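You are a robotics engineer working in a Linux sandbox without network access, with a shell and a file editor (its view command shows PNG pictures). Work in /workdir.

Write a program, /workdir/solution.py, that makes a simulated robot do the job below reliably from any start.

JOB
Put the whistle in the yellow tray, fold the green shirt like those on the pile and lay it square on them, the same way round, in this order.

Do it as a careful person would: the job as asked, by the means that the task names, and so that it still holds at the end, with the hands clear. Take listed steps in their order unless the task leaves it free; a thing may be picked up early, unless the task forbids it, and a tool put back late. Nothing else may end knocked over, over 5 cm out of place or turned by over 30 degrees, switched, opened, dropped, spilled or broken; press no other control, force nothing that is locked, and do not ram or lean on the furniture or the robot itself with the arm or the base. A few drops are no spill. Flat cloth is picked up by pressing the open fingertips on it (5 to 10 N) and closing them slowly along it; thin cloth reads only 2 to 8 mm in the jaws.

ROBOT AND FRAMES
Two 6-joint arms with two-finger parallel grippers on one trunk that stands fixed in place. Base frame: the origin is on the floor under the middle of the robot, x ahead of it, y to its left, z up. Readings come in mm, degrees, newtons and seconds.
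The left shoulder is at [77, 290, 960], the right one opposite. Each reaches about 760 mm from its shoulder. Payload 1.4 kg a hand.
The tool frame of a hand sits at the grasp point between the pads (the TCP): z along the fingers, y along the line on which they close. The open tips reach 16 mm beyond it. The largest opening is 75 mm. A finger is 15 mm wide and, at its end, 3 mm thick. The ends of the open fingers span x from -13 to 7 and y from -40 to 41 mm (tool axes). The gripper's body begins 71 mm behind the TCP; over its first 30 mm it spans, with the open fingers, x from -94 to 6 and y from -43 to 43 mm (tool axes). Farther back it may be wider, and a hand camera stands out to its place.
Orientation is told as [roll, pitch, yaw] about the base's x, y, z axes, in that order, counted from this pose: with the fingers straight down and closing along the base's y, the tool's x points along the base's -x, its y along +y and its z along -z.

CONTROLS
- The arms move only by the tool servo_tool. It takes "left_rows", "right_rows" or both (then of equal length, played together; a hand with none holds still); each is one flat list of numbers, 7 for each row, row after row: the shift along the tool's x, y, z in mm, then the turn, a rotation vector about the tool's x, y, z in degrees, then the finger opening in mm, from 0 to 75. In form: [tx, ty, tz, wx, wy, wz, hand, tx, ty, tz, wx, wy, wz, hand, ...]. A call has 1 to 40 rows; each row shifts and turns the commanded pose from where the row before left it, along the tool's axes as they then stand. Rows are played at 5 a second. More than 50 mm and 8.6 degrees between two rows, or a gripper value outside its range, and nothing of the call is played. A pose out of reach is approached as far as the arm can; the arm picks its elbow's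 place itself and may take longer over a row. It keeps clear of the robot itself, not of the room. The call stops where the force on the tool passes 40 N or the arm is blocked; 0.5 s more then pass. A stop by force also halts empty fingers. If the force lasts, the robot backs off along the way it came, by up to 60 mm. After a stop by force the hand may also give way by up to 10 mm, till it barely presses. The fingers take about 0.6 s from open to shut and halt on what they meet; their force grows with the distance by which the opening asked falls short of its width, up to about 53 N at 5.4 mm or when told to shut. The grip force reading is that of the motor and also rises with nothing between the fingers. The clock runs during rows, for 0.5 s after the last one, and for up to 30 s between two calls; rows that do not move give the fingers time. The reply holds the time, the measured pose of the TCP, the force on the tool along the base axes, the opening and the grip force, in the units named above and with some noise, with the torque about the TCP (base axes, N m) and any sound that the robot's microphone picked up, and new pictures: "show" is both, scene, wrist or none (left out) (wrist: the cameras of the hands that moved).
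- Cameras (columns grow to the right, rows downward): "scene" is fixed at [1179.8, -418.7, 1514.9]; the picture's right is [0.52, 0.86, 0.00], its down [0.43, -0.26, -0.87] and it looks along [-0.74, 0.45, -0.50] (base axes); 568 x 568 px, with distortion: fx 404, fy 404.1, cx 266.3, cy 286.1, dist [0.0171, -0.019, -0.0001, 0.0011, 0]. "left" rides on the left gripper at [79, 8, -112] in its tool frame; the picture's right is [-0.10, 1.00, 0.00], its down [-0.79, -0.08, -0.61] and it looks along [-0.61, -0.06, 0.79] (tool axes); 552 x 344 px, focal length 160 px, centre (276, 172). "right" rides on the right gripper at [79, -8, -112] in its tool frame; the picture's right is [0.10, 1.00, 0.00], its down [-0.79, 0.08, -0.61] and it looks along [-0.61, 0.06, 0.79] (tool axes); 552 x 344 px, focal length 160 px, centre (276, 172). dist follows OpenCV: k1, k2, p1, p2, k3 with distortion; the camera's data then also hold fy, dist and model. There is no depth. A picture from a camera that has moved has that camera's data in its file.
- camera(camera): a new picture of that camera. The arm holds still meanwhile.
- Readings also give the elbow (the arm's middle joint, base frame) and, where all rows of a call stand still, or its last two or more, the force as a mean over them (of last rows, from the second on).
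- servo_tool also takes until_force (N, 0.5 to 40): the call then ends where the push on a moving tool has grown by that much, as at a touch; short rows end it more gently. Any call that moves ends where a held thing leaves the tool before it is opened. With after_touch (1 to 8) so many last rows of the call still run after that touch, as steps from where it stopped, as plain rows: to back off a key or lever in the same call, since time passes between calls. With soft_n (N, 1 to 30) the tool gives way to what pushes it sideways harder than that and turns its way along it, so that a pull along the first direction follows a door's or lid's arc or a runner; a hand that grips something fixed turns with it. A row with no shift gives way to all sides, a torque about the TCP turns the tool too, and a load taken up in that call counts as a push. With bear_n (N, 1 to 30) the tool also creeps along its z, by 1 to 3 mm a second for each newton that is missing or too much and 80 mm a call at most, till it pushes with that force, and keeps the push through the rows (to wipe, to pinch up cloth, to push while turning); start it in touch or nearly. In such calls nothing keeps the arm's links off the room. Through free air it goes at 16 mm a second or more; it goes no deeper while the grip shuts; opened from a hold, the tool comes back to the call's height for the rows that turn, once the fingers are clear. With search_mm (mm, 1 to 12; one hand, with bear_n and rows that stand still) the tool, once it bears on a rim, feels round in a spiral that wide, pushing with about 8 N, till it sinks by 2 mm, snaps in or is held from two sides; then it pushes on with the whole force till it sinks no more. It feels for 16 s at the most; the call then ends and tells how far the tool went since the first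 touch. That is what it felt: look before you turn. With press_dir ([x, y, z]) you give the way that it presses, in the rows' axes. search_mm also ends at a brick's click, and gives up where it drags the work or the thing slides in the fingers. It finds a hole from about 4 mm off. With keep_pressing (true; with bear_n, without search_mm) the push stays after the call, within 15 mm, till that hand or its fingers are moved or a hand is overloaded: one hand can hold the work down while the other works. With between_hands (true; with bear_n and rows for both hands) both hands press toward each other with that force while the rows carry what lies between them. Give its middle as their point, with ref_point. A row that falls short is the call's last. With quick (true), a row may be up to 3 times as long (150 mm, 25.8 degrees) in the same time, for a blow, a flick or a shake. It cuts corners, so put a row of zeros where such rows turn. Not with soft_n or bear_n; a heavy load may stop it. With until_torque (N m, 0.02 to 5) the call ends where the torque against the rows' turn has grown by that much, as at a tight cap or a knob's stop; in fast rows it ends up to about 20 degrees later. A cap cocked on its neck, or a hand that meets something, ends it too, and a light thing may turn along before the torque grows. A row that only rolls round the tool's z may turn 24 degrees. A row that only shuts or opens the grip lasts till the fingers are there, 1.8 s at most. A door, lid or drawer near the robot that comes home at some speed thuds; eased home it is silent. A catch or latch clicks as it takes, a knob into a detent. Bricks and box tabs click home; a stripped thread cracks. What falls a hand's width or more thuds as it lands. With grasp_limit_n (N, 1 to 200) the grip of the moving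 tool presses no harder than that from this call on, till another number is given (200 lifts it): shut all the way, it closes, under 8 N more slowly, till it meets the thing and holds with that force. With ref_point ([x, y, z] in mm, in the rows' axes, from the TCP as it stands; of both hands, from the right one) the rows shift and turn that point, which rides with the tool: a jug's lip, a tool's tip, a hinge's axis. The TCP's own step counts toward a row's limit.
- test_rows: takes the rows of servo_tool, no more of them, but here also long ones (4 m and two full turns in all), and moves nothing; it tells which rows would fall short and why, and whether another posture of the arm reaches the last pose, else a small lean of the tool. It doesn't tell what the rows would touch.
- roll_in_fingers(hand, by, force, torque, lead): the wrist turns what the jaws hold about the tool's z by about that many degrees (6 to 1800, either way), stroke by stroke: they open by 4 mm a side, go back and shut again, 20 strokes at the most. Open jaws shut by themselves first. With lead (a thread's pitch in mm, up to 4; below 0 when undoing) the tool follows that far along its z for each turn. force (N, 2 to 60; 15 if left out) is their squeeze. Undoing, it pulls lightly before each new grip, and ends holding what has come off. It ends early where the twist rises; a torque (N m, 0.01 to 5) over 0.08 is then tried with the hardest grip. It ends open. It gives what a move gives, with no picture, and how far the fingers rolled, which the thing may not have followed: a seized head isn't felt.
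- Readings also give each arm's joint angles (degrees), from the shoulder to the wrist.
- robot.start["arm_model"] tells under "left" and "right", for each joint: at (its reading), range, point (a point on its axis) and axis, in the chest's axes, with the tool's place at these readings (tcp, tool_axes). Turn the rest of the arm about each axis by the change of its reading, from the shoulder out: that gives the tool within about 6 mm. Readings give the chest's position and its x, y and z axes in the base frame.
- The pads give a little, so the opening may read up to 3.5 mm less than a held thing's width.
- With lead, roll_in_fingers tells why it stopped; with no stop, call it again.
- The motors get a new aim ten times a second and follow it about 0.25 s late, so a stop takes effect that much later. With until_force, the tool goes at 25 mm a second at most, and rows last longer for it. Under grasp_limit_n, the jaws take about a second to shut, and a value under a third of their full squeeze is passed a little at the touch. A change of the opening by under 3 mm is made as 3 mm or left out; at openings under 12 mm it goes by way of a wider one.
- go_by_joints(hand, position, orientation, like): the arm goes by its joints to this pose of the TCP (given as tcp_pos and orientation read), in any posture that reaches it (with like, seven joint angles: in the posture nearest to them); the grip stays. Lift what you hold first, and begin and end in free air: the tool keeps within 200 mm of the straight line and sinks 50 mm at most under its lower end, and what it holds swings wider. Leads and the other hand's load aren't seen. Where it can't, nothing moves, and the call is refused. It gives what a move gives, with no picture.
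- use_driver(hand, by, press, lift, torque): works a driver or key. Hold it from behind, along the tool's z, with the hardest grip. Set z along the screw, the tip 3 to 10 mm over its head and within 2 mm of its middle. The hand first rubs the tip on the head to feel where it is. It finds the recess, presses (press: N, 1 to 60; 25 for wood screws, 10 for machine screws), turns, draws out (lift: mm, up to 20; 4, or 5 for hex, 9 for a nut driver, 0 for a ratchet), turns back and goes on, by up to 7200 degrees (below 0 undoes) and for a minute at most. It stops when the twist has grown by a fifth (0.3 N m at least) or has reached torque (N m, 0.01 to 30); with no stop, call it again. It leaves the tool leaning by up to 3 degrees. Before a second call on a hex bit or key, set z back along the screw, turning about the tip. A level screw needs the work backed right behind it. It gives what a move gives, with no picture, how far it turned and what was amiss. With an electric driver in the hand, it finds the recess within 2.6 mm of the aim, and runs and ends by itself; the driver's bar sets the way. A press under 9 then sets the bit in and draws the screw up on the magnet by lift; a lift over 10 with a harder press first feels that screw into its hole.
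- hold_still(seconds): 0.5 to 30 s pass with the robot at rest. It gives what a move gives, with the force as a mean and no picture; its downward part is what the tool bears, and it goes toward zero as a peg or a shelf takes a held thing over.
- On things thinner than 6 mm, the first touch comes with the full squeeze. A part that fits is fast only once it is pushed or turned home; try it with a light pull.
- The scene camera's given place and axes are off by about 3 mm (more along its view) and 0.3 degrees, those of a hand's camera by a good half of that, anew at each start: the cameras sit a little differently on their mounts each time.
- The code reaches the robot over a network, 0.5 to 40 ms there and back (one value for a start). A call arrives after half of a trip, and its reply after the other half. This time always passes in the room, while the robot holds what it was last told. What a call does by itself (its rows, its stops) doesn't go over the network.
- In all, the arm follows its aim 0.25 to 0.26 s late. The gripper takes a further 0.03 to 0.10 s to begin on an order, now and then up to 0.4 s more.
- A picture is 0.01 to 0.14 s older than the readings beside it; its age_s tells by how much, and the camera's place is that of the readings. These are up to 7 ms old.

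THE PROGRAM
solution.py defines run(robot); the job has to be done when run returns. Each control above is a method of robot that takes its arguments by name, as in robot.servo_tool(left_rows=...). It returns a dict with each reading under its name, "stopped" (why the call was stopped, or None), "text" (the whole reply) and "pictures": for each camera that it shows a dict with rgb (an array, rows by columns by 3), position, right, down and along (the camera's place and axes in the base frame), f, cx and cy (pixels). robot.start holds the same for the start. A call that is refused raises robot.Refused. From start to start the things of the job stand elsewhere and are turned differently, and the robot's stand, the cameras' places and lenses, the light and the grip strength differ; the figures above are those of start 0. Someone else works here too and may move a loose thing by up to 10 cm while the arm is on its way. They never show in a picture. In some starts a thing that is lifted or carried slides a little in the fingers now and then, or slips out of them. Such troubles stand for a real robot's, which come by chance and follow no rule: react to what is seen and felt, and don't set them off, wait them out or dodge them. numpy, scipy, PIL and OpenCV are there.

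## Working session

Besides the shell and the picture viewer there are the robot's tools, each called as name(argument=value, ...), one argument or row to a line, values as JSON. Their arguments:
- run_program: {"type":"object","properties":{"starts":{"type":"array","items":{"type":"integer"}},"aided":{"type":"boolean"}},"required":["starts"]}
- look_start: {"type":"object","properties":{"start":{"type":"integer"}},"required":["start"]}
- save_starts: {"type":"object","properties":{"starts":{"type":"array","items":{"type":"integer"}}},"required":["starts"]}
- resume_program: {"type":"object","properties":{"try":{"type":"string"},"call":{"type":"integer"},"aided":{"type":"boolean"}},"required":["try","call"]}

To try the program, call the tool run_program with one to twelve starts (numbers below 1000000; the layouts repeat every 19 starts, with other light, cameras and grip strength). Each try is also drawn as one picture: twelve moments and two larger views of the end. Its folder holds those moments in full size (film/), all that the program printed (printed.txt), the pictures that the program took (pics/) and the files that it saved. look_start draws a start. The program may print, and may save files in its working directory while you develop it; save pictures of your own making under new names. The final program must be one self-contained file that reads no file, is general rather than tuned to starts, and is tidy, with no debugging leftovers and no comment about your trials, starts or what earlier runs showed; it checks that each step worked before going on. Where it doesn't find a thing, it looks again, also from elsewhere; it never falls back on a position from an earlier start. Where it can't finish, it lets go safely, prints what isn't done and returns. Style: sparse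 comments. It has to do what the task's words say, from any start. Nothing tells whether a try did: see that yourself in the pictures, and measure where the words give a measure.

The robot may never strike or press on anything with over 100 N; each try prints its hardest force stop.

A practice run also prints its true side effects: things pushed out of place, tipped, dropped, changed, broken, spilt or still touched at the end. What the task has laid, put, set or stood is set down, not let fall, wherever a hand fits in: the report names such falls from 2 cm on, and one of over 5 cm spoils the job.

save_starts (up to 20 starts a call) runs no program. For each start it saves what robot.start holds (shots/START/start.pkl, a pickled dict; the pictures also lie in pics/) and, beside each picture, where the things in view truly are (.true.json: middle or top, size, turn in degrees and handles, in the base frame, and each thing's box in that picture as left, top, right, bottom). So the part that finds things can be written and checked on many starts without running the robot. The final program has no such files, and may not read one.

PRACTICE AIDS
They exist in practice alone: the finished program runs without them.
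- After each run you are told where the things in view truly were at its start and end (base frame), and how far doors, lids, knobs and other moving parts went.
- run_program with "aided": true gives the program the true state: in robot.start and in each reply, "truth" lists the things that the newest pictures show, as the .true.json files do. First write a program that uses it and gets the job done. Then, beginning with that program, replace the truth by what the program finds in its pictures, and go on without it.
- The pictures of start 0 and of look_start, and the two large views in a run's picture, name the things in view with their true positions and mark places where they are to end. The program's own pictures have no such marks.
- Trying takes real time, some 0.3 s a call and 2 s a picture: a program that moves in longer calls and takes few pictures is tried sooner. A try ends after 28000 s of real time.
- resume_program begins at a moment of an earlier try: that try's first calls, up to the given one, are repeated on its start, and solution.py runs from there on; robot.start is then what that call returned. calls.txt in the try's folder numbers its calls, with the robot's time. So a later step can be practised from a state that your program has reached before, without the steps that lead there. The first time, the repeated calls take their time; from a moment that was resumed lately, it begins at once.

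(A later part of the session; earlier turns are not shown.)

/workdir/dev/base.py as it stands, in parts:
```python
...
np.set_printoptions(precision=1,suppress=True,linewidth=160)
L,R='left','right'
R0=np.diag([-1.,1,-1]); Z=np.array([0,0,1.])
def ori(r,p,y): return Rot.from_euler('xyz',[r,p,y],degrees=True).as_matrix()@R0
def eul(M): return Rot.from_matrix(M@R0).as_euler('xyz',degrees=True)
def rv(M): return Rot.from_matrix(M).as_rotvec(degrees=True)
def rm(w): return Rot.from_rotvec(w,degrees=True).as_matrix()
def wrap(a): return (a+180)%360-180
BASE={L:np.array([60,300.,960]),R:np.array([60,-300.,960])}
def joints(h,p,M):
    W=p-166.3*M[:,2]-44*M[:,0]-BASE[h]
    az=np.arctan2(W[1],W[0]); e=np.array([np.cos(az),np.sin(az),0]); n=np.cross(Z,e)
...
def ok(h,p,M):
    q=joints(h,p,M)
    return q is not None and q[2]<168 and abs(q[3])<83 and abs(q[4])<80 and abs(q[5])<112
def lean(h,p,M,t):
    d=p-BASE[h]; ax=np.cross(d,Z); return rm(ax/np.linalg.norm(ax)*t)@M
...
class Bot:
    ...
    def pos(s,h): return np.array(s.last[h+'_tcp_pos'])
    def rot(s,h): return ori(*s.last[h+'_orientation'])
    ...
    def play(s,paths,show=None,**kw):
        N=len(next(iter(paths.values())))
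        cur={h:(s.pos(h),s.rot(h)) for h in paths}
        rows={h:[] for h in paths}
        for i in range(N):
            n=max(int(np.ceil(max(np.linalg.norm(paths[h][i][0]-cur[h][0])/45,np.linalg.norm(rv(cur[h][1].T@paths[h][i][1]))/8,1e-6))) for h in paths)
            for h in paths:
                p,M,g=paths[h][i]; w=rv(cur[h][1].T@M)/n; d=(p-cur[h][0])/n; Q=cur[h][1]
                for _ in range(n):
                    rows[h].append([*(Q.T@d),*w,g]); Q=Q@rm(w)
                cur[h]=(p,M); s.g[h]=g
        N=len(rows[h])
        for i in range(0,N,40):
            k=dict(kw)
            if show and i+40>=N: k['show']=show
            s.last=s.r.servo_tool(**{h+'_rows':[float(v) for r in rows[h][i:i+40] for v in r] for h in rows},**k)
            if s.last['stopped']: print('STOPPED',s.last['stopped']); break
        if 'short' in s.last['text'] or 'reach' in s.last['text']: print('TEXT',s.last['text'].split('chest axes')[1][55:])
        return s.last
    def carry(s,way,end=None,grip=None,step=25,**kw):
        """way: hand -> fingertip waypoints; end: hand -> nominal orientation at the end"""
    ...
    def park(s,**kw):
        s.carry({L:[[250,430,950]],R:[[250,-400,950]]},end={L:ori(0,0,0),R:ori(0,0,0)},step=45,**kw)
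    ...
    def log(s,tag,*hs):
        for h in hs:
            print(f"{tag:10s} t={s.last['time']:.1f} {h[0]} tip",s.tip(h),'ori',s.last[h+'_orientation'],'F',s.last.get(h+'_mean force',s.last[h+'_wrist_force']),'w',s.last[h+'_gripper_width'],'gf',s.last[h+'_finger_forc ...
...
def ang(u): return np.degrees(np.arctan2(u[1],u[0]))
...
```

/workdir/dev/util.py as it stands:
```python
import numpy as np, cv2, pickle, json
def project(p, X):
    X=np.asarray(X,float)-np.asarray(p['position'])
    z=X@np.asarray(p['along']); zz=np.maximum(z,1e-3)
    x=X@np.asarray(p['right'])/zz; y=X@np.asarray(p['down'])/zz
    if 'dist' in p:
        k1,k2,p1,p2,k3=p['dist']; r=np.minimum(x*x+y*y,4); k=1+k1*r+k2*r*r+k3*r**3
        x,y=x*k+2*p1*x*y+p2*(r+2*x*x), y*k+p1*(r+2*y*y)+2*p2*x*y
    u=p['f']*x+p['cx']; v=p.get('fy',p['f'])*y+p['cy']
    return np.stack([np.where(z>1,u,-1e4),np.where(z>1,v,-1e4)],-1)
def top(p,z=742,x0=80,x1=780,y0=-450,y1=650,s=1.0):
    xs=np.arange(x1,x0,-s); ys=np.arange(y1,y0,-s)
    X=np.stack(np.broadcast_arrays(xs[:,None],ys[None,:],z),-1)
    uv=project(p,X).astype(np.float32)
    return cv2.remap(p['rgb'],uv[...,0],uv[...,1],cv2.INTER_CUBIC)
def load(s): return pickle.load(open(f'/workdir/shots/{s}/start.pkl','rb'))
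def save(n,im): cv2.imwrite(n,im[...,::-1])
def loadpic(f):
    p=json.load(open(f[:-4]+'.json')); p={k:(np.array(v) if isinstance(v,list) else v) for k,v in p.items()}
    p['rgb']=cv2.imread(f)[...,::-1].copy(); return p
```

View /workdir/dev/t.png

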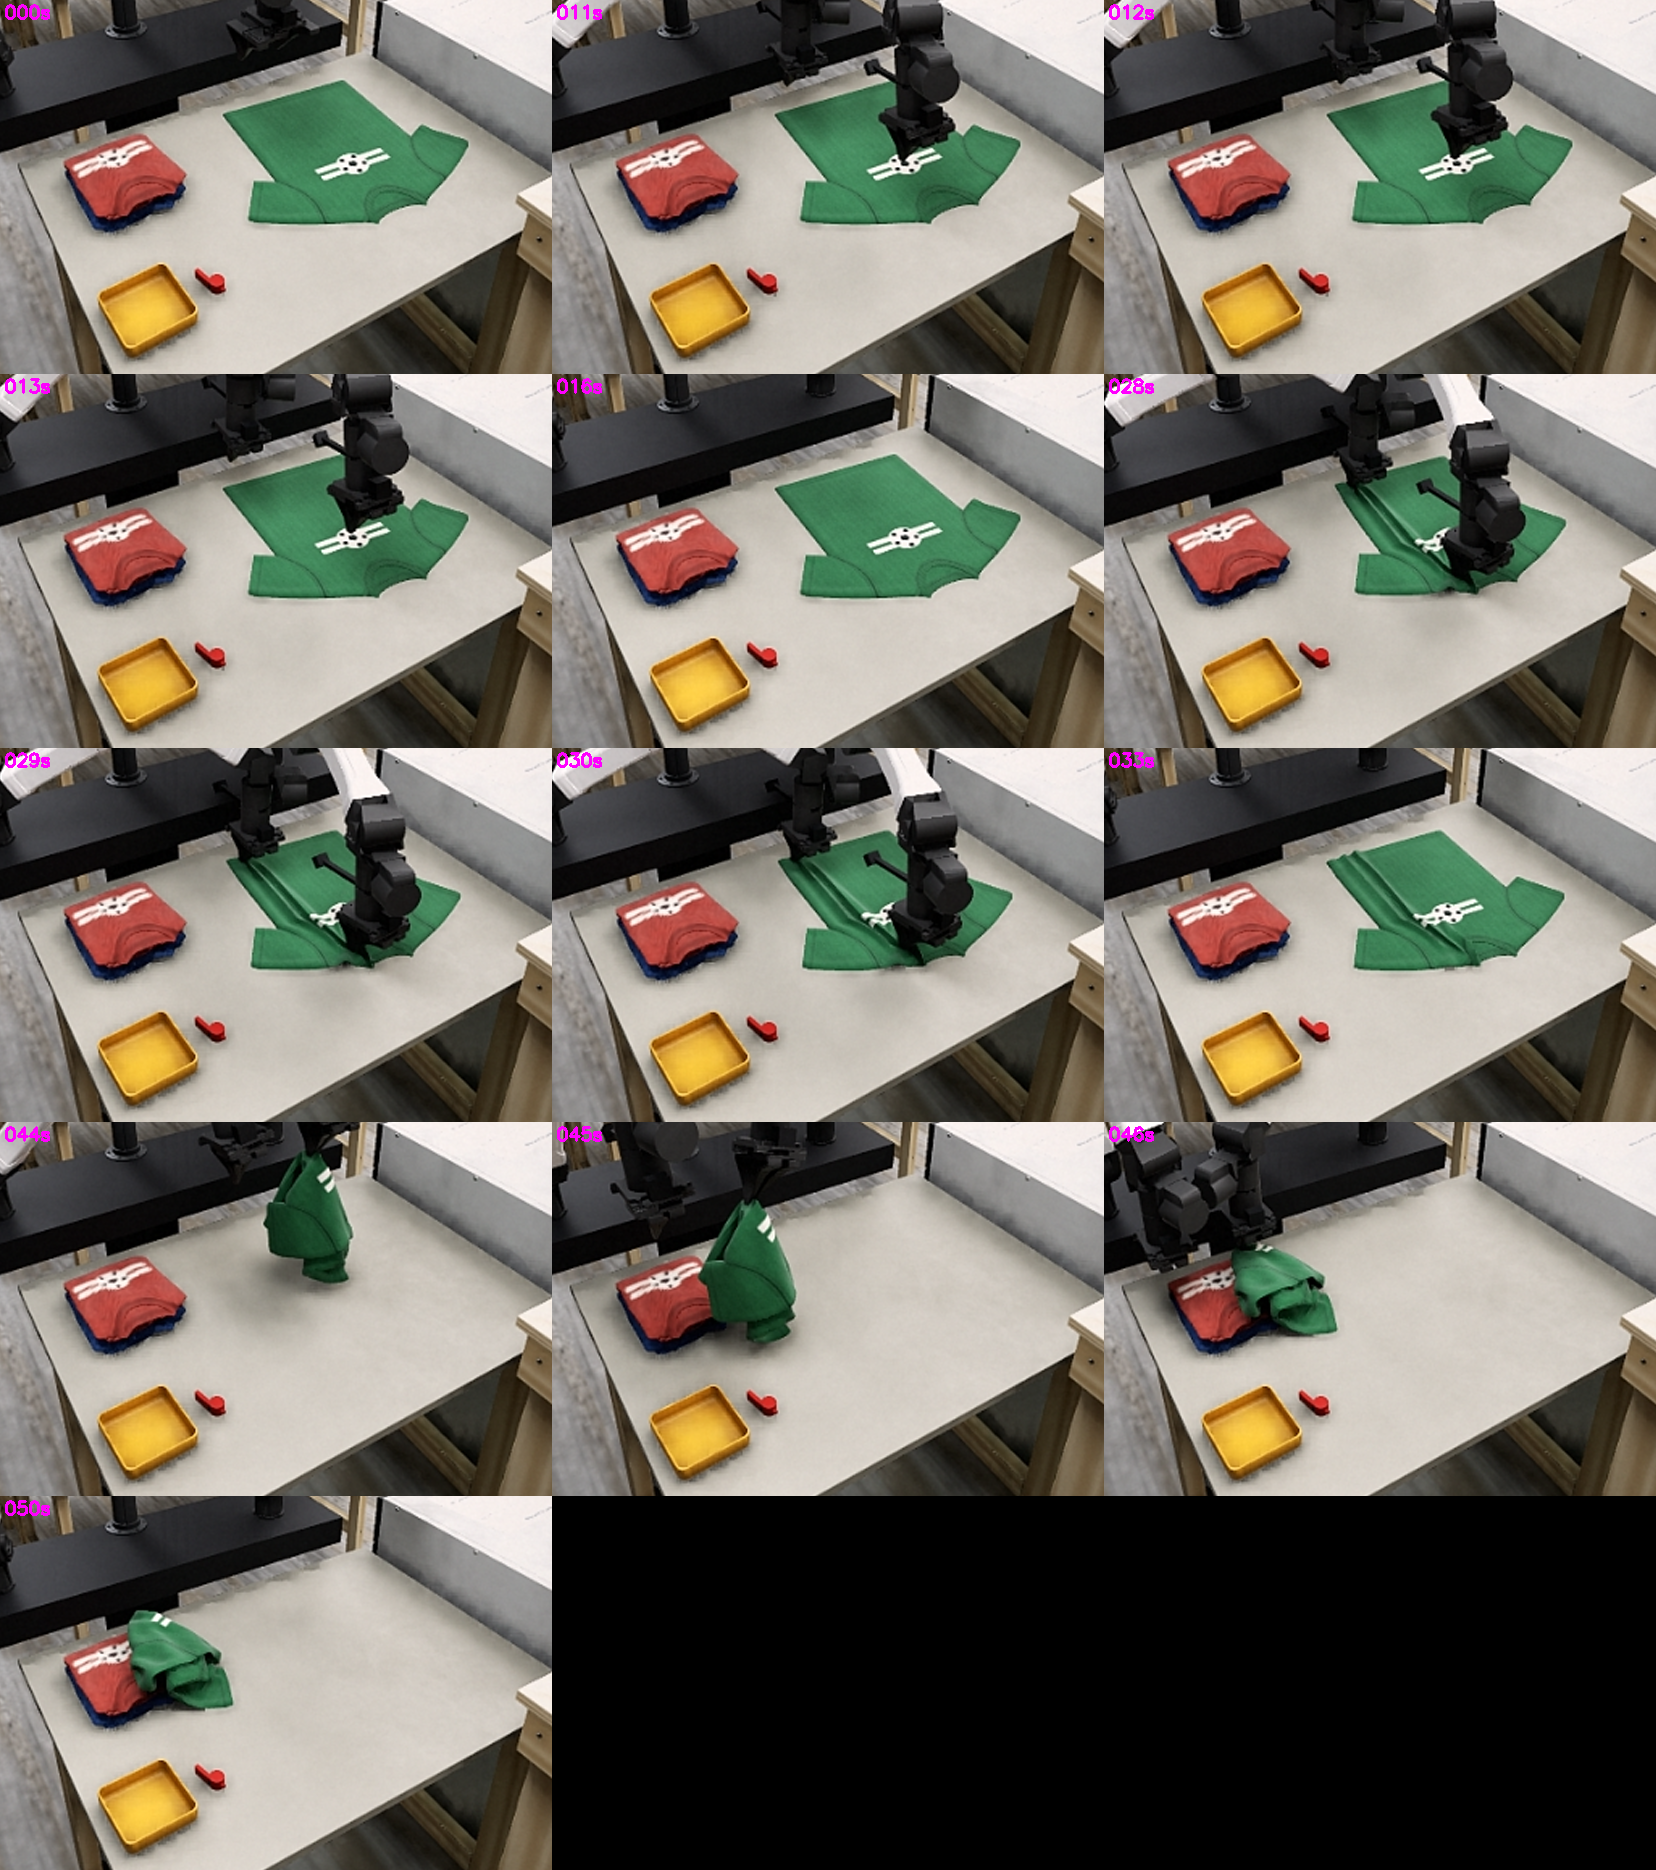

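```bash
cd /workdir/dev; python3 - <<'E'
s=open('base.py').read()
s=s.replace("L,R='left','right'","L,R='left','right'\nimport builtins\n_f=open('log.txt','w')\ndef print(*a): builtins.print(*a,file=_f,flush=True)\ndef extra(t): return ' | '.join(l for l in t.split('\\n') if not l.startswith(('left_','right_','time','chest','left joints allow','right joints allow')))")
s=s.replace("""        if 'short' in s.last['text'] or 'reach' in s.last['text']: print('TEXT',s.last['text'].split('chest axes')[1][55:])""","""        if extra(s.last['text']): print('TEXT',extra(s.last['text']))""")
open('base.py','w').write(s)
E
cat > e3.py <<'E'
def run(robot):
    b=Bot(robot)
    def test(goals):
        rows={}
        for h,ps in goals.items():
            p0,M0=b.pos(h),b.rot(h); o=[]
            for p,M in ps:
                p=np.array(p,float); o+=[*(M0.T@(p-p0)),*rv(M0.T@M),30]; p0,M0=p,M
            rows[h+'_rows']=[float(x) for x in o]
        t=time.time(); r=robot.test_rows(**rows)
        print({h:[(list(p),eul(M).round().tolist()) for p,M in ps][-1] for h,ps in goals.items()},f'{time.time()-t:.1f}s',{k:v for k,v in r.items() if k not in('text','pictures') and not k.startswith(('left_','right_','chest'))},extra(r['text']))
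    b.park()
    D=ori(0,0,0)
    for x in (260,230,200,170):
        for y in (-100,100): test({R:[((x,y,950),D),((x,y,758),D)]})
    for yaw in (60,90):
        for x in (200,170): test({R:[((260,50,900),ori(0,0,yaw)),((x,50,900),ori(0,0,yaw)),((x,50,758),ori(0,0,yaw))]})
    for y in (0,60,120,180):
        test({R:[((260,y,850),D),((260,y,758),D)],L:[((560,300,850),ori(0,-20,0)),((560,y,758),ori(0,-20,0))]})
    for d in (180,150,120,100):
        test({R:[((350,-d/2,850),D),((350,-d/2,758),D)],L:[((350,d/2,850),D),((350,d/2,758),D)]})
    b.carry({R:[[214,70,900],[214,70,760]]}); b.log('r',R)
    b.carry({L:[[540,300,850],[540,100,850],[540,100,760]]},end={L:ori(0,-12,0)}); b.log('l',L)
    b.carry({L:[[540,100,900]],R:[[214,100,900]]}); b.log('l',L,R)
    print(b.last['text'])
E
cat base.py e3.py > ../solution.py
```

```text
(no output)
```

run_program(
  starts=[5],
)

```text
start 5: the program ran to its end; ended at 15 s after 24 calls; force stops 0; side effects: none; picture: runs/005_start5/film.png
truly, at the start (base frame, mm): whistle middle [586.0, -102.0, 749.0], turned -101.0 degrees; tray top [552.0, -244.0, 744.0], turned -86.0 degrees; green soccer shirt middle [401.0, 193.0, 742.0], its own corners (two of the hem, then the upper outer ends) [[198.0, 347.0, 742.0], [193.0, 46.0, 742.0], [498.0, -39.0, 743.0], [506.0, 421.0, 743.0]], the middle of its top edge [581.0, 190.0, 742.0], 100% lying open; folded red soccer shirt middle [299.0, -187.0, 770.0], turned -96.0 degrees; folded blue soccer shirt middle [304.0, -194.0, 750.0], turned -98.0 degrees; yellow tray middle [552.0, -244.0, 753.0], turned -86.0 degrees
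truly, at the end (base frame, mm): whistle middle [586.0, -102.0, 749.0], turned -101.0 degrees; tray top [552.0, -244.0, 744.0], turned -86.0 degrees; green soccer shirt middle [401.0, 193.0, 742.0], its own corners (two of the hem, then the upper outer ends) [[198.0, 347.0, 742.0], [193.0, 46.0, 742.0], [498.0, -39.0, 743.0], [506.0, 421.0, 743.0]], the middle of its top edge [581.0, 190.0, 742.0], 100% lying open; folded red soccer shirt middle [299.0, -187.0, 770.0], turned -96.0 degrees; folded blue soccer shirt middle [304.0, -194.0, 750.0], turned -98.0 degrees; yellow tray middle [552.0, -244.0, 753.0], turned -86.0 degrees
truly, parts that move: bar unit top drawer slides from 0 (shut) to 420 (open) mm: 0 at the start, 0 to 0 on the way, 0 at the end; bar unit second drawer slides from 0 (shut) to 420 (open) mm: 0 at the start, 0 to 0 on the way, 0 at the end
```

```bash
cd /workdir/runs; ls 005*; cut -c1-520 $(find 005* -name log.txt)
```

```text
calls.txt
film
film.png
log.txt
pics
printed.txt
solution.py
{'right': ([260, -100, 758], [0.0, 0.0, 0.0])} 0.2s {'stopped': None, 'every row is in reach': ''} every row is in reach
{'right': ([260, 100, 758], [0.0, 0.0, 0.0])} 0.2s {'stopped': None, 'every row is in reach': ''} every row is in reach
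{'right': ([230, -100, 758], [0.0, 0.0, 0.0])} 0.2s {'stopped': None, 'every row is in reach': ''} every row is in reach
{'right': ([230, 100, 758], [0.0, 0.0, 0.0])} 0.2s {'stopped': None, 'every row is in reach': ''} every row is in reach
{'right': ([200, -100, 758], [0.0, 0.0, 0.0])} 0.2s {'stopped': None, 'every row is in reach': ''} every row is in reach
{'right': ([200, 100, 758], [0.0, 0.0, 0.0])} 0.2s {'stopped': None, 'every row is in reach': ''} every row is in reach
{'right': ([170, -100, 758], [0.0, 0.0, 0.0])} 0.3s {'stopped': None, 'right hand would fall short': "row 2 (row 2: the arm would meet the robot's body; short by 50.0 mm and 0.0 degrees; another posture of the arm reaches the last pose)"} right hand would fall short: row 2 (row 2: the arm would meet the robot's body; short by 50.0 mm and 0.0 degrees; another posture of the arm reaches the last pose)
{'right': ([170, 100, 758], [0.0, 0.0, 0.0])} 0.3s {'stopped': None, 'right hand would fall short': "row 2 (row 2: the arm would meet the robot's body; short by 115.0 mm and 0.0 degrees; another posture of the arm reaches the last pose)"} right hand would fall short: row 2 (row 2: the arm would meet the robot's body; short by 115.0 mm and 0.0 degrees; another posture of the arm reaches the last pose)
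{'right': ([200, 50, 758], [0.0, 0.0, 60.0])} 0.3s {'stopped': None, 'right hand would fall short': "row 3 (row 3: the arm would meet the robot's body; short by 118.0 mm and 0.0 degrees; no clear posture reaches the last pose from here; it does with the tool turned by [-8.0, 29.0, 0.0] degrees about the base axes)"} right hand would fall short: row 3 (row 3: the arm would meet the robot's body; short by 118.0 mm and 0.0 degrees; no clear posture reaches the last pose from here; it does with the tool turned by [-8.0
{'right': ([170, 50, 758], [0.0, 0.0, 60.0])} 0.3s {'stopped': None, 'right hand would fall short': "row 3 (row 3: the arm would meet the robot's body; short by 118.0 mm and 0.0 degrees; no clear posture reaches the last pose from here)"} right hand would fall short: row 3 (row 3: the arm would meet the robot's body; short by 118.0 mm and 0.0 degrees; no clear posture reaches the last pose from here)
{'right': ([200, 50, 758], [0.0, 0.0, 90.0])} 0.4s {'stopped': None, 'right hand would fall short': "row 3 (row 3: the arm would meet the robot's body; short by 116.0 mm and 0.0 degrees; no clear posture reaches the last pose from here; it does with the tool turned by [0.0, 30.0, 0.0] degrees about the base axes)"} right hand would fall short: row 3 (row 3: the arm would meet the robot's body; short by 116.0 mm and 0.0 degrees; no clear posture reaches the last pose from here; it does with the tool turned by [0.0, 
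{'right': ([170, 50, 758], [0.0, 0.0, 90.0])} 0.4s {'stopped': None, 'right hand would fall short': "row 3 (row 3: the arm would meet the robot's body; short by 116.0 mm and 0.0 degrees; no clear posture reaches the last pose from here)"} right hand would fall short: row 3 (row 3: the arm would meet the robot's body; short by 116.0 mm and 0.0 degrees; no clear posture reaches the last pose from here)
{'right': ([260, 0, 758], [0.0, 0.0, 0.0]), 'left': ([560, 0, 758], [0.0, -20.0, 0.0])} 0.3s {'stopped': None, 'left hand would fall short': "row 2 (row 2: the arm can't take that pose from this posture; short by 27.0 mm and 0.0 degrees; no clear posture reaches the last pose from here; it does with the tool turned by [0.0, -15.0, 0.0] degrees about the base axes)"} left hand would fall short: row 2 (row 2: the arm can't take that pose from this posture; short by 27.0 mm and 0.0 degrees; no clear posture reaches th
{'right': ([260, 60, 758], [0.0, 0.0, 0.0]), 'left': ([560, 60, 758], [0.0, -20.0, 0.0])} 0.3s {'stopped': None, 'every row is in reach': ''} every row is in reach
{'right': ([260, 120, 758], [0.0, 0.0, 0.0]), 'left': ([560, 120, 758], [0.0, -20.0, 0.0])} 0.3s {'stopped': None, 'every row is in reach': ''} every row is in reach
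{'right': ([260, 180, 758], [0.0, 0.0, 0.0]), 'left': ([560, 180, 758], [0.0, -20.0, 0.0])} 0.4s {'stopped': None, 'right hand would fall short': 'row 1, 2 (row 1: joint 4 at its end (1 is at the shoulder); short by 21.0 mm and 0.0 degrees; no clear posture reaches the last pose from here; it does with the tool turned by [11.0, 11.0, 0.0] degrees about the base axes)'} right hand would fall short: row 1, 2 (row 1: joint 4 at its end (1 is at the shoulder); short by 21.0 mm and 0.0 degrees; no clear posture reaches 
{'right': ([350, -90.0, 758], [0.0, 0.0, 0.0]), 'left': ([350, 90.0, 758], [0.0, 0.0, 0.0])} 0.3s {'stopped': None, 'every row is in reach': ''} every row is in reach
{'right': ([350, -75.0, 758], [0.0, 0.0, 0.0]), 'left': ([350, 75.0, 758], [0.0, 0.0, 0.0])} 0.4s {'stopped': None, 'left hand would fall short': 'row 2 (row 2: the arm would meet the other arm; short by 24.0 mm and 0.0 degrees; another posture of the arm reaches the last pose)'} left hand would fall short: row 2 (row 2: the arm would meet the other arm; short by 24.0 mm and 0.0 degrees; another posture of the arm reaches the last pose)
{'right': ([350, -60.0, 758], [0.0, 0.0, 0.0]), 'left': ([350, 60.0, 758], [0.0, 0.0, 0.0])} 0.6s {'stopped': None, 'left hand would fall short': 'row 1, 2 (row 1: the arm would meet the other arm; short by 22.0 mm and 0.0 degrees; another posture of the arm reaches the last pose)', 'right hand would fall short': 'row 1, 2 (row 1: the arm would meet the other arm; short by 12.0 mm and 0.0 degrees; another posture of the arm reaches the last pose)'} left hand would fall short: row 1, 2 (row 1: the arm would meet the
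{'right': ([350, -50.0, 758], [0.0, 0.0, 0.0]), 'left': ([350, 50.0, 758], [0.0, 0.0, 0.0])} 0.5s {'stopped': None, 'left hand would fall short': 'row 1, 2 (row 1: the arm would meet the other arm; short by 34.0 mm and 0.0 degrees; another posture of the arm reaches the last pose)', 'right hand would fall short': 'row 1, 2 (row 1: the arm would meet the other arm; short by 22.0 mm and 0.0 degrees; another posture of the arm reaches the last pose)'} left hand would fall short: row 1, 2 (row 1: the arm would meet the
r          t=8.1 r tip [213.9  73.3 760.2] ori [0.2, 0.4, -0.2] F [-0.5, -0.6, 1.6] w 75.0 gf 0.0
l          t=14.0 l tip [539.9 100.4 763.6] ori [-0.2, -11.9, 0.1] F [10.8, -4.4, -2.1] w 75.0 gf 0.1
TEXT right hand out of reach, approached as far as the arm can: row 3 (row 3: the arm would meet the other arm; short by 8.0 mm and 0.0 degrees) | the left forearm leant on something, up to 10 N
l          t=15.1 l tip [541.1 102.8 835.8] ori [-0.5, -13.3, 0.4] F [-6.8, 4.4, -1.6] w 75.0 gf 0.1
l          t=15.1 r tip [206.1  62.8 818. ] ori [-4.4, 2.3, -0.2] F [-2.3, -7.0, -8.3] w 75.0 gf 0.1
time: 15.1
left_tcp_pos: [537.4, 102.9, 851.4]
left_orientation: [-0.5, -13.3, 0.4]
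left_wrist_force: [-6.8, 4.4, -1.6]
left_ft_torque: [-0.04, -0.01, -0.07]
left_gripper_width: 75.0
left_finger_force: 0.1
left_joint angles: [22.1, 61.4, 0.0, 40.3, 65.8, 94.6, 22.0]
left_elbow: [293.2, 204.9, 1086.1]
right_tcp_pos: [206.7, 64.0, 833.9]
right_orientation: [-4.4, 2.3, -0.2]
right_wrist_force: [-2.3, -7.0, -8.3]
right_ft_torque: [-0.51, 0.28, -0.01]
right_gripper_width: 75.0
right_finger_force: 0.1
right_joint angles: [62.4, 41.4, 0.0, 82.4, 61.1, 90.0, 62.4]
right_elbow: [150.0, -128.2, 1158.1]
right hand out of reach, approached as far as the arm can: row 3 (row 3: the arm would meet the other arm; short by 8.0 mm and 0.0 degrees)
left joints allow a turn about the tool's z of: [0.0, -90.0]
right joints allow a turn about the tool's z of: [50.0, 0.0]
the left forearm leant on something, up to 10 N
chest position: [0.1, 0.1, 960.1]
chest axes: [[1.0, 0.0, 0.0], [0.0, 1.0, 0.0], [0.0, 0.0, 1.0]]
```

```bash
cd /workdir/dev
cat > e4.py <<'E'
import json
def run(robot):
    b=Bot(robot); rng=np.random.default_rng(int(robot.start['pictures']['scene']['f']*10))
    b.carry({L:[[330,400,880]],R:[[330,-400,880]]},end={L:ori(0,0,0),R:ori(0,0,0)},step=45,grip=30)
    out=[]
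    def pose(h,lo,hi):
        while True:
            p=rng.uniform(lo,hi); az=ang(p-BASE[h]); M=lean(h,p,ori(0,0,az+rng.uniform(-95,95)),rng.uniform(-5,50))
            p0,M0=b.pos(h),b.rot(h); w=rv(M@M0.T); mid=np.array([max(p[0],330),p[1],p[2]])
            if ok(h,p,M) and all(ok(h,p0+(mid-p0)*t,rm(w*t)@M0) for t in (.25,.5,.75,1)): return [(mid,M),(p,M)]
    for i in range(500):
        if i%3==0: goals={R:pose(R,[150,-300,756],[290,250,900])}
        else:
            while True:
                goals={R:pose(R,[240,-250,756],[520,240,1000]),L:pose(L,[240,-200,756],[580,300,1000])}
                d=goals[L][1][0]-goals[R][1][0]
                if d[1]>-10 and abs(d[2])<40 and 110<np.linalg.norm(d) and d[1]<190 : break
        rows={}
        for h,ps in goals.items():
            p0,M0=b.pos(h),b.rot(h); o=[]
            for p,M in ps: o+=[*(M0.T@(p-p0)),*rv(M0.T@M),30]; p0,M0=p,M
            rows[h+'_rows']=[float(x) for x in o]
        try: t=extra(robot.test_rows(**rows)['text'])
        except robot.Refused as e: t='REF '+str(e)
        out.append([{h:[(b.pos(h).tolist(),b.rot(h).tolist())]+[(p.tolist(),M.tolist()) for p,M in goals.get(h,[(b.pos(h),b.rot(h))]*2)] for h in (L,R)},t])
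    json.dump(out,open('probe.json','w'))
E
cat base.py e4.py > ../solution.py; python3 -c "
from util import *
import glob
a=load(2)['pictures']['scene']['rgb'][150:480,0:380]
b=load(8)['pictures']['scene']['rgb'][180:510,100:480]
g=lambda a:cv2.resize((255*(a/255.)**.55).astype(np.uint8),None,fx=2,fy=2,interpolation=cv2.INTER_CUBIC)
save('t.png',np.hstack([g(a),g(b)]))"
```

```text
(no output)
```

run_program(
  starts=[0,2,5],
  aided=true,
)

```text
start 0: the program ran to its end; ended at 24 s after 501 calls; force stops 0; side effects: none; picture: runs/006_start0/film.png
truly, at the start (base frame, mm): whistle middle [573.0, -120.0, 749.0], turned -167.0 degrees; tray top [574.0, -224.0, 744.0], turned -87.0 degrees; green soccer shirt middle [415.0, 237.0, 742.0], its own corners (two of the hem, then the upper outer ends) [[222.0, 402.0, 742.0], [199.0, 102.0, 742.0], [498.0, 0.0, 743.0], [533.0, 459.0, 743.0]], the middle of its top edge [594.0, 223.0, 742.0], 100% lying open; folded red soccer shirt middle [301.0, -147.0, 770.0], turned -85.0 degrees; folded blue soccer shirt middle [308.0, -152.0, 750.0], turned -87.0 degrees; yellow tray middle [574.0, -224.0, 753.0], turned -87.0 degrees
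truly, at the end (base frame, mm): whistle middle [573.0, -120.0, 749.0], turned -167.0 degrees; tray top [574.0, -224.0, 744.0], turned -87.0 degrees; green soccer shirt middle [415.0, 237.0, 742.0], its own corners (two of the hem, then the upper outer ends) [[222.0, 402.0, 742.0], [199.0, 102.0, 742.0], [498.0, 0.0, 743.0], [533.0, 459.0, 743.0]], the middle of its top edge [594.0, 223.0, 742.0], 100% lying open; folded red soccer shirt middle [301.0, -147.0, 770.0], turned -85.0 degrees; folded blue soccer shirt middle [308.0, -152.0, 750.0], turned -87.0 degrees; yellow tray middle [574.0, -224.0, 753.0], turned -87.0 degrees; bar drawing middle [310.0, 780.0, 876.0], its own corners [[188.0, 907.0, 876.0], [217.0, 630.0, 877.0], [432.0, 653.0, 876.0], [403.0, 930.0, 876.0]], 100% lying open; bar unit top drawer middle [332.0, 780.0, 793.0], slid to 0.0 (shut 0.0, open 420.0)
truly, parts that move: bar unit top drawer slides from 0 (shut) to 420 (open) mm: 0 at the start, 0 to 0 on the way, 0 at the end

start 2: the program ran to its end; ended at 19 s after 501 calls; force stops 0; side effects: none; picture: runs/006_start2/film.png
truly, at the start (base frame, mm): whistle middle [489.0, -19.0, 749.0], turned -124.0 degrees; tray top [575.0, -148.0, 744.0], turned -73.0 degrees; green soccer shirt middle [375.0, 297.0, 742.0], its own corners (two of the hem, then the upper outer ends) [[169.0, 446.0, 742.0], [171.0, 145.0, 742.0], [478.0, 68.0, 743.0], [474.0, 528.0, 743.0]], the middle of its top edge [555.0, 299.0, 742.0], 100% lying open; folded red soccer shirt middle [296.0, -81.0, 770.0], turned -106.0 degrees; folded blue soccer shirt middle [297.0, -90.0, 750.0], turned -109.0 degrees; yellow tray middle [575.0, -148.0, 753.0], turned -73.0 degrees
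truly, at the end (base frame, mm): whistle middle [489.0, -19.0, 749.0], turned -124.0 degrees; tray top [575.0, -148.0, 744.0], turned -73.0 degrees; green soccer shirt middle [375.0, 297.0, 742.0], its own corners (two of the hem, then the upper outer ends) [[169.0, 446.0, 742.0], [171.0, 145.0, 742.0], [478.0, 68.0, 743.0], [474.0, 528.0, 743.0]], the middle of its top edge [555.0, 299.0, 742.0], 100% lying open; folded red soccer shirt middle [296.0, -81.0, 770.0], turned -106.0 degrees; folded blue soccer shirt middle [297.0, -90.0, 750.0], turned -109.0 degrees; yellow tray middle [575.0, -148.0, 753.0], turned -73.0 degrees; bar drawing middle [310.0, 830.0, 876.0], its own corners [[188.0, 957.0, 876.0], [217.0, 680.0, 877.0], [432.0, 703.0, 876.0], [403.0, 980.0, 876.0]], 100% lying open; bar unit top drawer middle [332.0, 830.0, 793.0], slid to 0.0 (shut 0.0, open 420.0)
truly, parts that move: bar unit top drawer slides from 0 (shut) to 420 (open) mm: 0 at the start, 0 to 0 on the way, 0 at the end

start 5: the program ran to its end; ended at 24 s after 501 calls; force stops 0; side effects: none; picture: runs/006_start5/film.png
truly, at the start (base frame, mm): whistle middle [586.0, -102.0, 749.0], turned -101.0 degrees; tray top [552.0, -244.0, 744.0], turned -86.0 degrees; green soccer shirt middle [401.0, 193.0, 742.0], its own corners (two of the hem, then the upper outer ends) [[198.0, 347.0, 742.0], [193.0, 46.0, 742.0], [498.0, -39.0, 743.0], [506.0, 421.0, 743.0]], the middle of its top edge [581.0, 190.0, 742.0], 100% lying open; folded red soccer shirt middle [299.0, -187.0, 770.0], turned -96.0 degrees; folded blue soccer shirt middle [304.0, -194.0, 750.0], turned -98.0 degrees; yellow tray middle [552.0, -244.0, 753.0], turned -86.0 degrees
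truly, at the end (base frame, mm): whistle middle [586.0, -102.0, 749.0], turned -101.0 degrees; tray top [552.0, -244.0, 744.0], turned -86.0 degrees; green soccer shirt middle [401.0, 193.0, 742.0], its own corners (two of the hem, then the upper outer ends) [[198.0, 347.0, 742.0], [193.0, 46.0, 742.0], [498.0, -39.0, 743.0], [506.0, 421.0, 743.0]], the middle of its top edge [581.0, 190.0, 742.0], 100% lying open; folded red soccer shirt middle [299.0, -187.0, 770.0], turned -96.0 degrees; folded blue soccer shirt middle [304.0, -194.0, 750.0], turned -98.0 degrees; yellow tray middle [552.0, -244.0, 753.0], turned -86.0 degrees; bar drawing middle [310.0, 730.0, 876.0], its own corners [[188.0, 857.0, 876.0], [217.0, 580.0, 877.0], [432.0, 603.0, 876.0], [403.0, 880.0, 876.0]], 100% lying open; bar unit top drawer middle [332.0, 730.0, 793.0], slid to 0.0 (shut 0.0, open 420.0); bar unit second drawer middle [329.0, 730.0, 653.0], slid to 0.0 (shut 0.0, open 420.0); work gloves middle [576.0, 728.0, 889.0], turned -82.0 degrees
truly, parts that move: bar unit top drawer slides from 0 (shut) to 420 (open) mm: 0 at the start, 0 to 0 on the way, 0 at the end; bar unit second drawer slides from 0 (shut) to 420 (open) mm: 0 at the start, 0 to 0 on the way, 0 at the end
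```

View /workdir/dev/t.png

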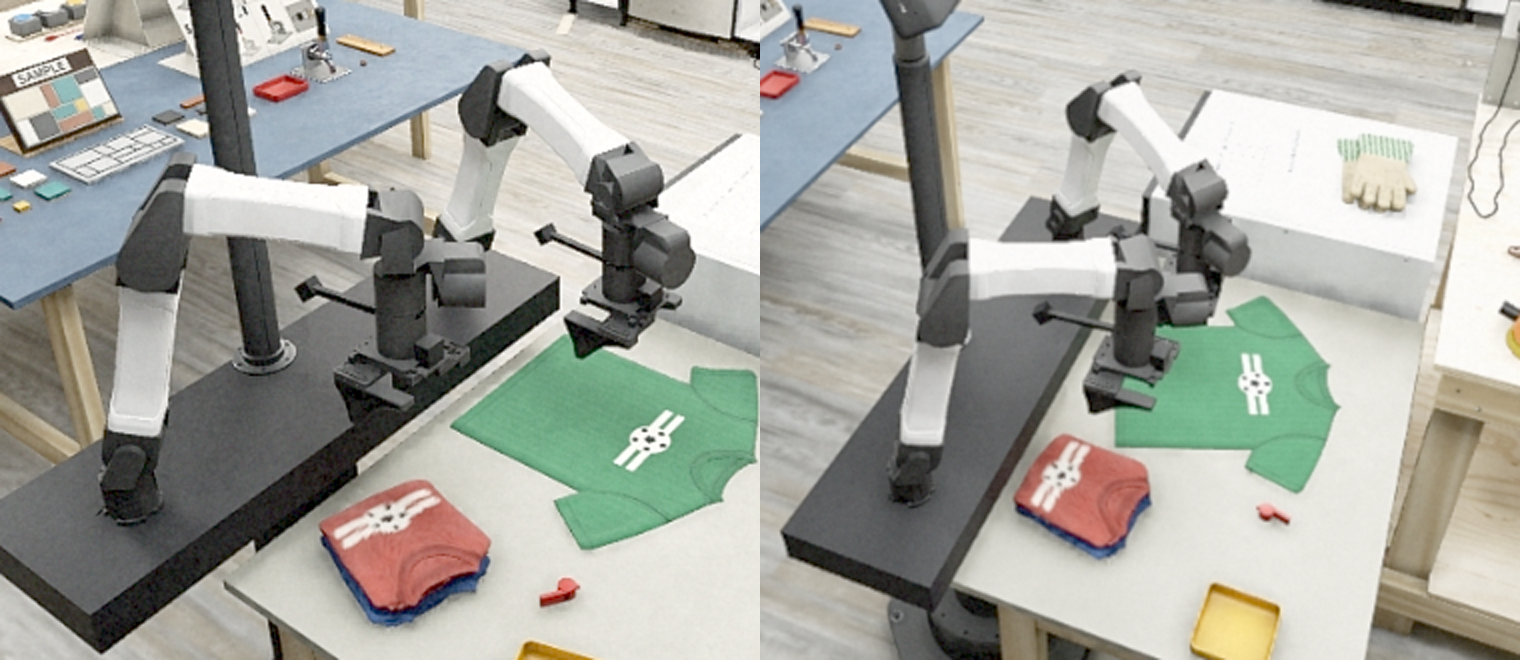

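```bash
cd /workdir/dev; cat > fitcol.py <<'E'
import json,glob,numpy as np,collections,re
from scipy.spatial.transform import Rotation as Rot
from scipy.optimize import minimize
Z=np.array([0,0,1.]); BASE={'left':np.array([60,300.,960]),'right':np.array([60,-300.,960])}
D=sum([json.load(open(f)) for f in glob.glob('../runs/006*/probe.json')],[])
print(collections.Counter(tuple(sorted(set(re.findall(r'row \d: ([^;]*);',t)))) for _,t in D))
def frames(h,p,M):
    z=M[...,2]; W=p-166.3*z-44*M[...,0]; d=W-BASE[h]; e=d*[1,1,0]; e/=np.linalg.norm(e,axis=-1,keepdims=True); n=np.cross(Z,e)
    l=z-(z*n).sum(-1,keepdims=True)*n; l/=np.linalg.norm(l,axis=-1,keepdims=True); k=np.cross(l,n)
    P=W-74*l; S=BASE[h]+20*e; v=P-S; Dd=np.linalg.norm(v,axis=-1,keepdims=True); v/=Dd
    a=(264**2+Dd**2-252.3**2)/(2*Dd); E=S+a*v+np.sqrt(np.maximum(264**2-a*a,0))*np.cross(v,n)
    up=np.cross((P-E)/252.3,n)
    return dict(S=S,E=E,P=P,W=W,k=k,up=up,p=p,x=M[...,0],y=M[...,1],z=z)
def balls(F,q):
    E2=F['E']+q[0]*F['up']; B=F['p']-q[1]*F['z']-44*F['x']
    C=[(F['S']+(F['E']-F['S'])*t,q[2]) for t in (.5,.75,1)]+[(E2+(F['P']-E2)*t,q[3]) for t in (.1,.3,.5,.7)]
    C+=[(F['P'],q[4]),(F['W'],q[5]),(F['W']+q[6]*F['k'],q[7]),(F['W']+45*F['z'],q[8])]
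    C+=[(B+s*q[9]*F['y']+t*q[10]*F['x'],q[11]) for s in (-1,1) for t in (-1,1)]+[(F['p']-50*F['z']-10*F['x'],q[12]),(F['p'],10)]
    return np.stack([c for c,_ in C],-2),np.array([r for _,r in C])
def path(w):
    P=[];M=[]
    for (p0,M0),(p1,M1) in zip(w,w[1:]):
        p0,M0,p1,M1=map(np.array,(p0,M0,p1,M1)); r=Rot.from_matrix(M1@M0.T).as_rotvec()
        for t in (.5,.75,.9,1): P.append(p0+(p1-p0)*t); M.append(Rot.from_rotvec(r*t).as_matrix()@M0)
    return P,M
keep=[(g,t) for g,t in D if not set(re.findall(r'row \d: ([^;]*);',t))-{'the arm would meet the other arm',"the arm would meet the robot's body"} and not t.startswith('REF')]
F={h:frames(h,*map(np.array,zip(*[path(g[h]) for g,_ in keep]))) for h in BASE}
ya=np.array(['other arm' in t for _,t in keep]); yb=np.array(["robot's body" in t for _,t in keep])
def gaps(q):
    (A,r),(B,_)=balls(F['left'],q),balls(F['right'],q)
    ga=(np.linalg.norm(A[:,:,:,None]-B[:,:,None],axis=-1)-r[:,None]-r).min((1,2,3))
    C=np.concatenate([A[:,:,7:],B[:,:,7:]],2); dx=C[...,0]-q[13]; dz=np.maximum(C[...,2]-q[14],q[15]-C[...,2])
    gb=(np.hypot(np.maximum(dx,0),np.maximum(dz,0))+np.minimum(np.maximum(dx,dz),0)-np.r_[r[7:],r[7:]]).min((1,2))
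    return ga,gb
q0=np.array([45,85,45,35,42,40,60,42,38,30,25,25,25,165,893,843.])
def loss(q):
    ga,gb=gaps(q); return np.logaddexp(0,np.where(ya,ga,-ga)/4)[~yb].sum()+np.logaddexp(0,np.where(yb,gb,-gb)/4)[~ya].sum()+(((q-q0)/10)**2).sum()
q=minimize(loss,q0,method='L-BFGS-B',options=dict(eps=.3,maxiter=25)).x; print(q.round())
ga,gb=gaps(q); print(len(keep),ya.sum(),yb.sum())
print('arm hit gaps',np.sort(ga[ya])[-12:].round(),'free',np.sort(ga[~ya&~yb])[:12].round())
print('body hit gaps',np.sort(gb[yb])[-12:].round(),'free',np.sort(gb[~ya&~yb])[:12].round())
E
time python3 fitcol.py
```

```text
Counter({(): 1128, ("the arm would meet the robot's body",): 218, ('the arm would meet the other arm',): 154})
[ 47. 129.  55.  26.  56.  22.  72.  25.  33.   9.  91.   5.  20. 175.
 885. 829.]
1500 154 218
arm hit gaps [ 2.  2.  3.  3.  4.  4.  6.  9. 10. 10. 11. 14.] free [-60. -49. -28. -28. -26. -22. -21. -11. -10.  -8.  -6.  -6.]
body hit gaps [14. 14. 14. 15. 16. 16. 17. 17. 18. 27. 29. 65.] free [-20. -15. -13. -13. -11. -10. -10. -10. -10.  -9.  -8.  -7.]
real	1m19.778s
user	1m6.303s
sys	0m15.850s
```

```bash
cd /workdir/dev; python3 - <<'E'
s=open('fitcol.py').read()
s=s.replace("q0=np.array([45,85,45,35,42,40,60,42,38,30,25,25,25,165,893,843.])","q0=np.array([45,85,45,35,42,35,65,35,33,25,32,22,22,160,893,833.])")
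s=s.replace("(((q-q0)/10)**2).sum()","(((q-q0)/4)**2).sum()").replace("np.logaddexp(0,np.where(ya,ga,-ga)/4)","np.logaddexp(0,np.clip(np.where(ya,ga,-ga)/4,-50,3))").replace("np.logaddexp(0,np.where(yb,gb,-gb)/4)","np.logaddexp(0,np.clip(np.where(yb,gb,-gb)/4,-50,3))")
s+='''
R0=np.diag([-1.,1,-1])
def show(i):
    g,t=keep[i]; print(round(ga[i]),round(gb[i]),[(h[0],np.round(g[h][2][0]).astype(int).tolist(),Rot.from_matrix(np.array(g[h][2][1])@R0).as_euler('xyz',degrees=True).round().astype(int).tolist()) for h in g],t[:110])
for i in np.where(yb)[0][np.argsort(-gb[yb])[:7]]: show(i)
for i in np.where(ya)[0][np.argsort(-ga[ya])[:3]]: show(i)
f=np.where(~ya&~yb)[0]
for i in f[np.argsort(ga[f])[:3]]: show(i)
'''
open('fitcol.py','w').write(s)
E
time python3 fitcol.py
```

```text
Counter({(): 1128, ("the arm would meet the robot's body",): 218, ('the arm would meet the other arm',): 154})
[ 43.  87.  47.  37.  50.  42.  65.  33.  33.  23.  31.  16.  22. 164.
 885. 833.]
1500 154 218
arm hit gaps [ 4.  4.  4.  4.  5.  8. 11. 13. 16. 20. 34. 42.] free [-60. -52. -49. -49. -46. -27. -22. -21. -17. -15. -15. -14.]
body hit gaps [56. 59. 60. 68. 69. 71. 71. 72. 72. 74. 81. 82.] free [-21. -13.  -8.  -7.  -6.  -4.  -4.  -4.  -4.  -4.  -3.  -2.]
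462 82 [('l', [328, 402, 897], [0, 0, 0]), ('r', [284, -173, 777], [13, -17, -10])] right hand would fall short: row 2 (row 2: the arm would meet the robot's body; short by 10.0 mm and 0.0 degre
147 81 [('l', [430, 251, 803], [-24, -42, 27]), ('r', [285, 91, 809], [36, -24, -1])] right hand would fall short: row 2 (row 2: the arm would meet the robot's body; short by 14.0 mm and 0.0 degre
125 74 [('l', [329, 400, 897], [1, 0, 0]), ('r', [264, 226, 768], [26, -17, 10])] right hand would fall short: row 2 (row 2: the arm would meet the robot's body; short by 17.0 mm and 0.0 degre
484 72 [('l', [329, 400, 897], [1, 0, 0]), ('r', [261, -240, 888], [-5, -31, 26])] right hand would fall short: row 2 (row 2: the arm would meet the robot's body; short by 4.0 mm and 0.0 degree
153 72 [('l', [543, -142, 854], [-41, -27, 21]), ('r', [295, -188, 819], [13, -37, 5])] right hand would fall short: row 2 (row 2: the arm would meet the robot's body; short by 19.0 mm and 0.0 degre
125 71 [('l', [413, 87, 850], [-1, -1, 22]), ('r', [285, -55, 821], [19, -33, 15])] right hand would fall short: row 2 (row 2: the arm would meet the robot's body; short by 7.0 mm and 0.0 degree
86 71 [('l', [262, -143, 760], [-22, 1, 26]), ('r', [386, -232, 757], [16, 0, -79])] left hand would fall short: row 2 (row 2: the arm would meet the robot's body; short by 6.0 mm and 0.0 degrees
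42 157 [('l', [501, 111, 898], [-9, -12, 15]), ('r', [334, 10, 865], [0, -1, 45])] left hand would fall short: row 1, 2 (row 1: the arm would meet the other arm; short by 9.0 mm and 1.0 degrees
34 95 [('l', [391, 182, 845], [-4, 0, 67]), ('r', [347, 76, 819], [-11, -3, 127])] left hand would fall short: row 1 (row 1: the arm would meet the other arm; short by 26.0 mm and 7.0 degrees; 
20 64 [('l', [243, -188, 895], [21, -7, -141]), ('r', [376, -192, 920], [-2, 2, -29])] left hand would fall short: row 1 (row 1: the arm would meet the other arm; short by 59.0 mm and 14.0 degrees;
-60 69 [('l', [544, 140, 833], [4, -2, -77]), ('r', [252, 131, 865], [-3, -10, 81])] every row is in reach
-52 102 [('l', [357, -93, 809], [11, -3, -129]), ('r', [303, -205, 832], [-3, -4, 60])] every row is in reach
-49 51 [('l', [390, 82, 794], [22, -17, -88]), ('r', [277, -17, 770], [-6, -5, 103])] every row is in reach
real	2m7.333s
user	1m47.433s
sys	0m21.442s
```

```bash
cd /workdir/dev; python3 - <<'E'
s=open('fitcol.py').read()
s=s.replace("q0=np.array([45,85,45,35,42,35,65,35,33,25,32,22,22,160,893,833.])","q0=np.array([43,87,47,37,50,42,65,33,33,23,31,16,22,160,850,790.,15,18])")
s=s.replace("(F['p'],10)]","(F['p'],10),(F['p']+79*F['x']-112*F['z'],q[16]),(F['p']+25*F['x']-112*F['z'],q[17])]")
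s=s.replace("maxiter=25","maxiter=10")
open('fitcol.py','w').write(s)
E
time python3 fitcol.py | cut -c1-130
```

```text
Counter({(): 1128, ("the arm would meet the robot's body",): 218, ('the arm would meet the other arm',): 154})
[ 42.  88.  48.  37.  53.  44.  63.  33.  32.  21.  32.  11.  26. 170.
 864. 790.   7.  17.]
1500 154 218
arm hit gaps [ 1.  1.  2.  2.  2.  3.  4.  4.  7.  8. 13. 19.] free [-62. -53. -51. -50. -44. -30. -23. -22. -18. -16. -10.  -9.]
body hit gaps [11. 12. 13. 15. 17. 18. 19. 20. 22. 41. 42. 72.] free [-6. -6. -5. -4. -4. -3. -3. -1. -0.  0.  1.  2.]
480 72 [('l', [329, 400, 897], [1, 0, 0]), ('r', [261, -240, 888], [-5, -31, 26])] right hand would fall short: row 2 (row 2: the 
509 42 [('l', [331, 399, 893], [0, 0, 0]), ('r', [226, -291, 867], [-2, -26, 8])] right hand would fall short: row 2 (row 2: the a
505 41 [('l', [331, 399, 893], [0, 0, 0]), ('r', [225, -285, 867], [-3, -27, 12])] right hand would fall short: row 2 (row 2: the 
511 22 [('l', [328, 402, 897], [0, 0, 0]), ('r', [168, -279, 897], [3, -29, 5])] right hand would fall short: row 2 (row 2: the ar
488 20 [('l', [331, 399, 893], [0, 0, 0]), ('r', [206, -281, 850], [-8, -17, 34])] right hand would fall short: row 2 (row 2: the 
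208 19 [('l', [331, 399, 893], [0, 0, 0]), ('r', [250, 67, 816], [-35, -16, 132])] right hand would fall short: row 2 (row 2: the 
190 18 [('l', [331, 399, 893], [0, 0, 0]), ('r', [225, 22, 808], [-11, -5, 131])] right hand would fall short: row 2 (row 2: the a
19 23 [('l', [417, -142, 792], [8, -46, -62]), ('r', [243, -244, 775], [0, 5, 20])] right hand would fall short: row 2 (row 2: the
13 101 [('l', [391, 182, 845], [-4, 0, 67]), ('r', [347, 76, 819], [-11, -3, 127])] left hand would fall short: row 1 (row 1: the 
8 147 [('l', [501, 111, 898], [-9, -12, 15]), ('r', [334, 10, 865], [0, -1, 45])] left hand would fall short: row 1, 2 (row 1: the
-62 70 [('l', [544, 140, 833], [4, -2, -77]), ('r', [252, 131, 865], [-3, -10, 81])] every row is in reach
-53 105 [('l', [357, -93, 809], [11, -3, -129]), ('r', [303, -205, 832], [-3, -4, 60])] every row is in reach
-51 94 [('l', [321, 132, 881], [1, -1, -80]), ('r', [268, 37, 898], [-2, -17, 66])] every row is in reach
real	0m56.781s
user	0m44.360s
sys	0m13.324s
```

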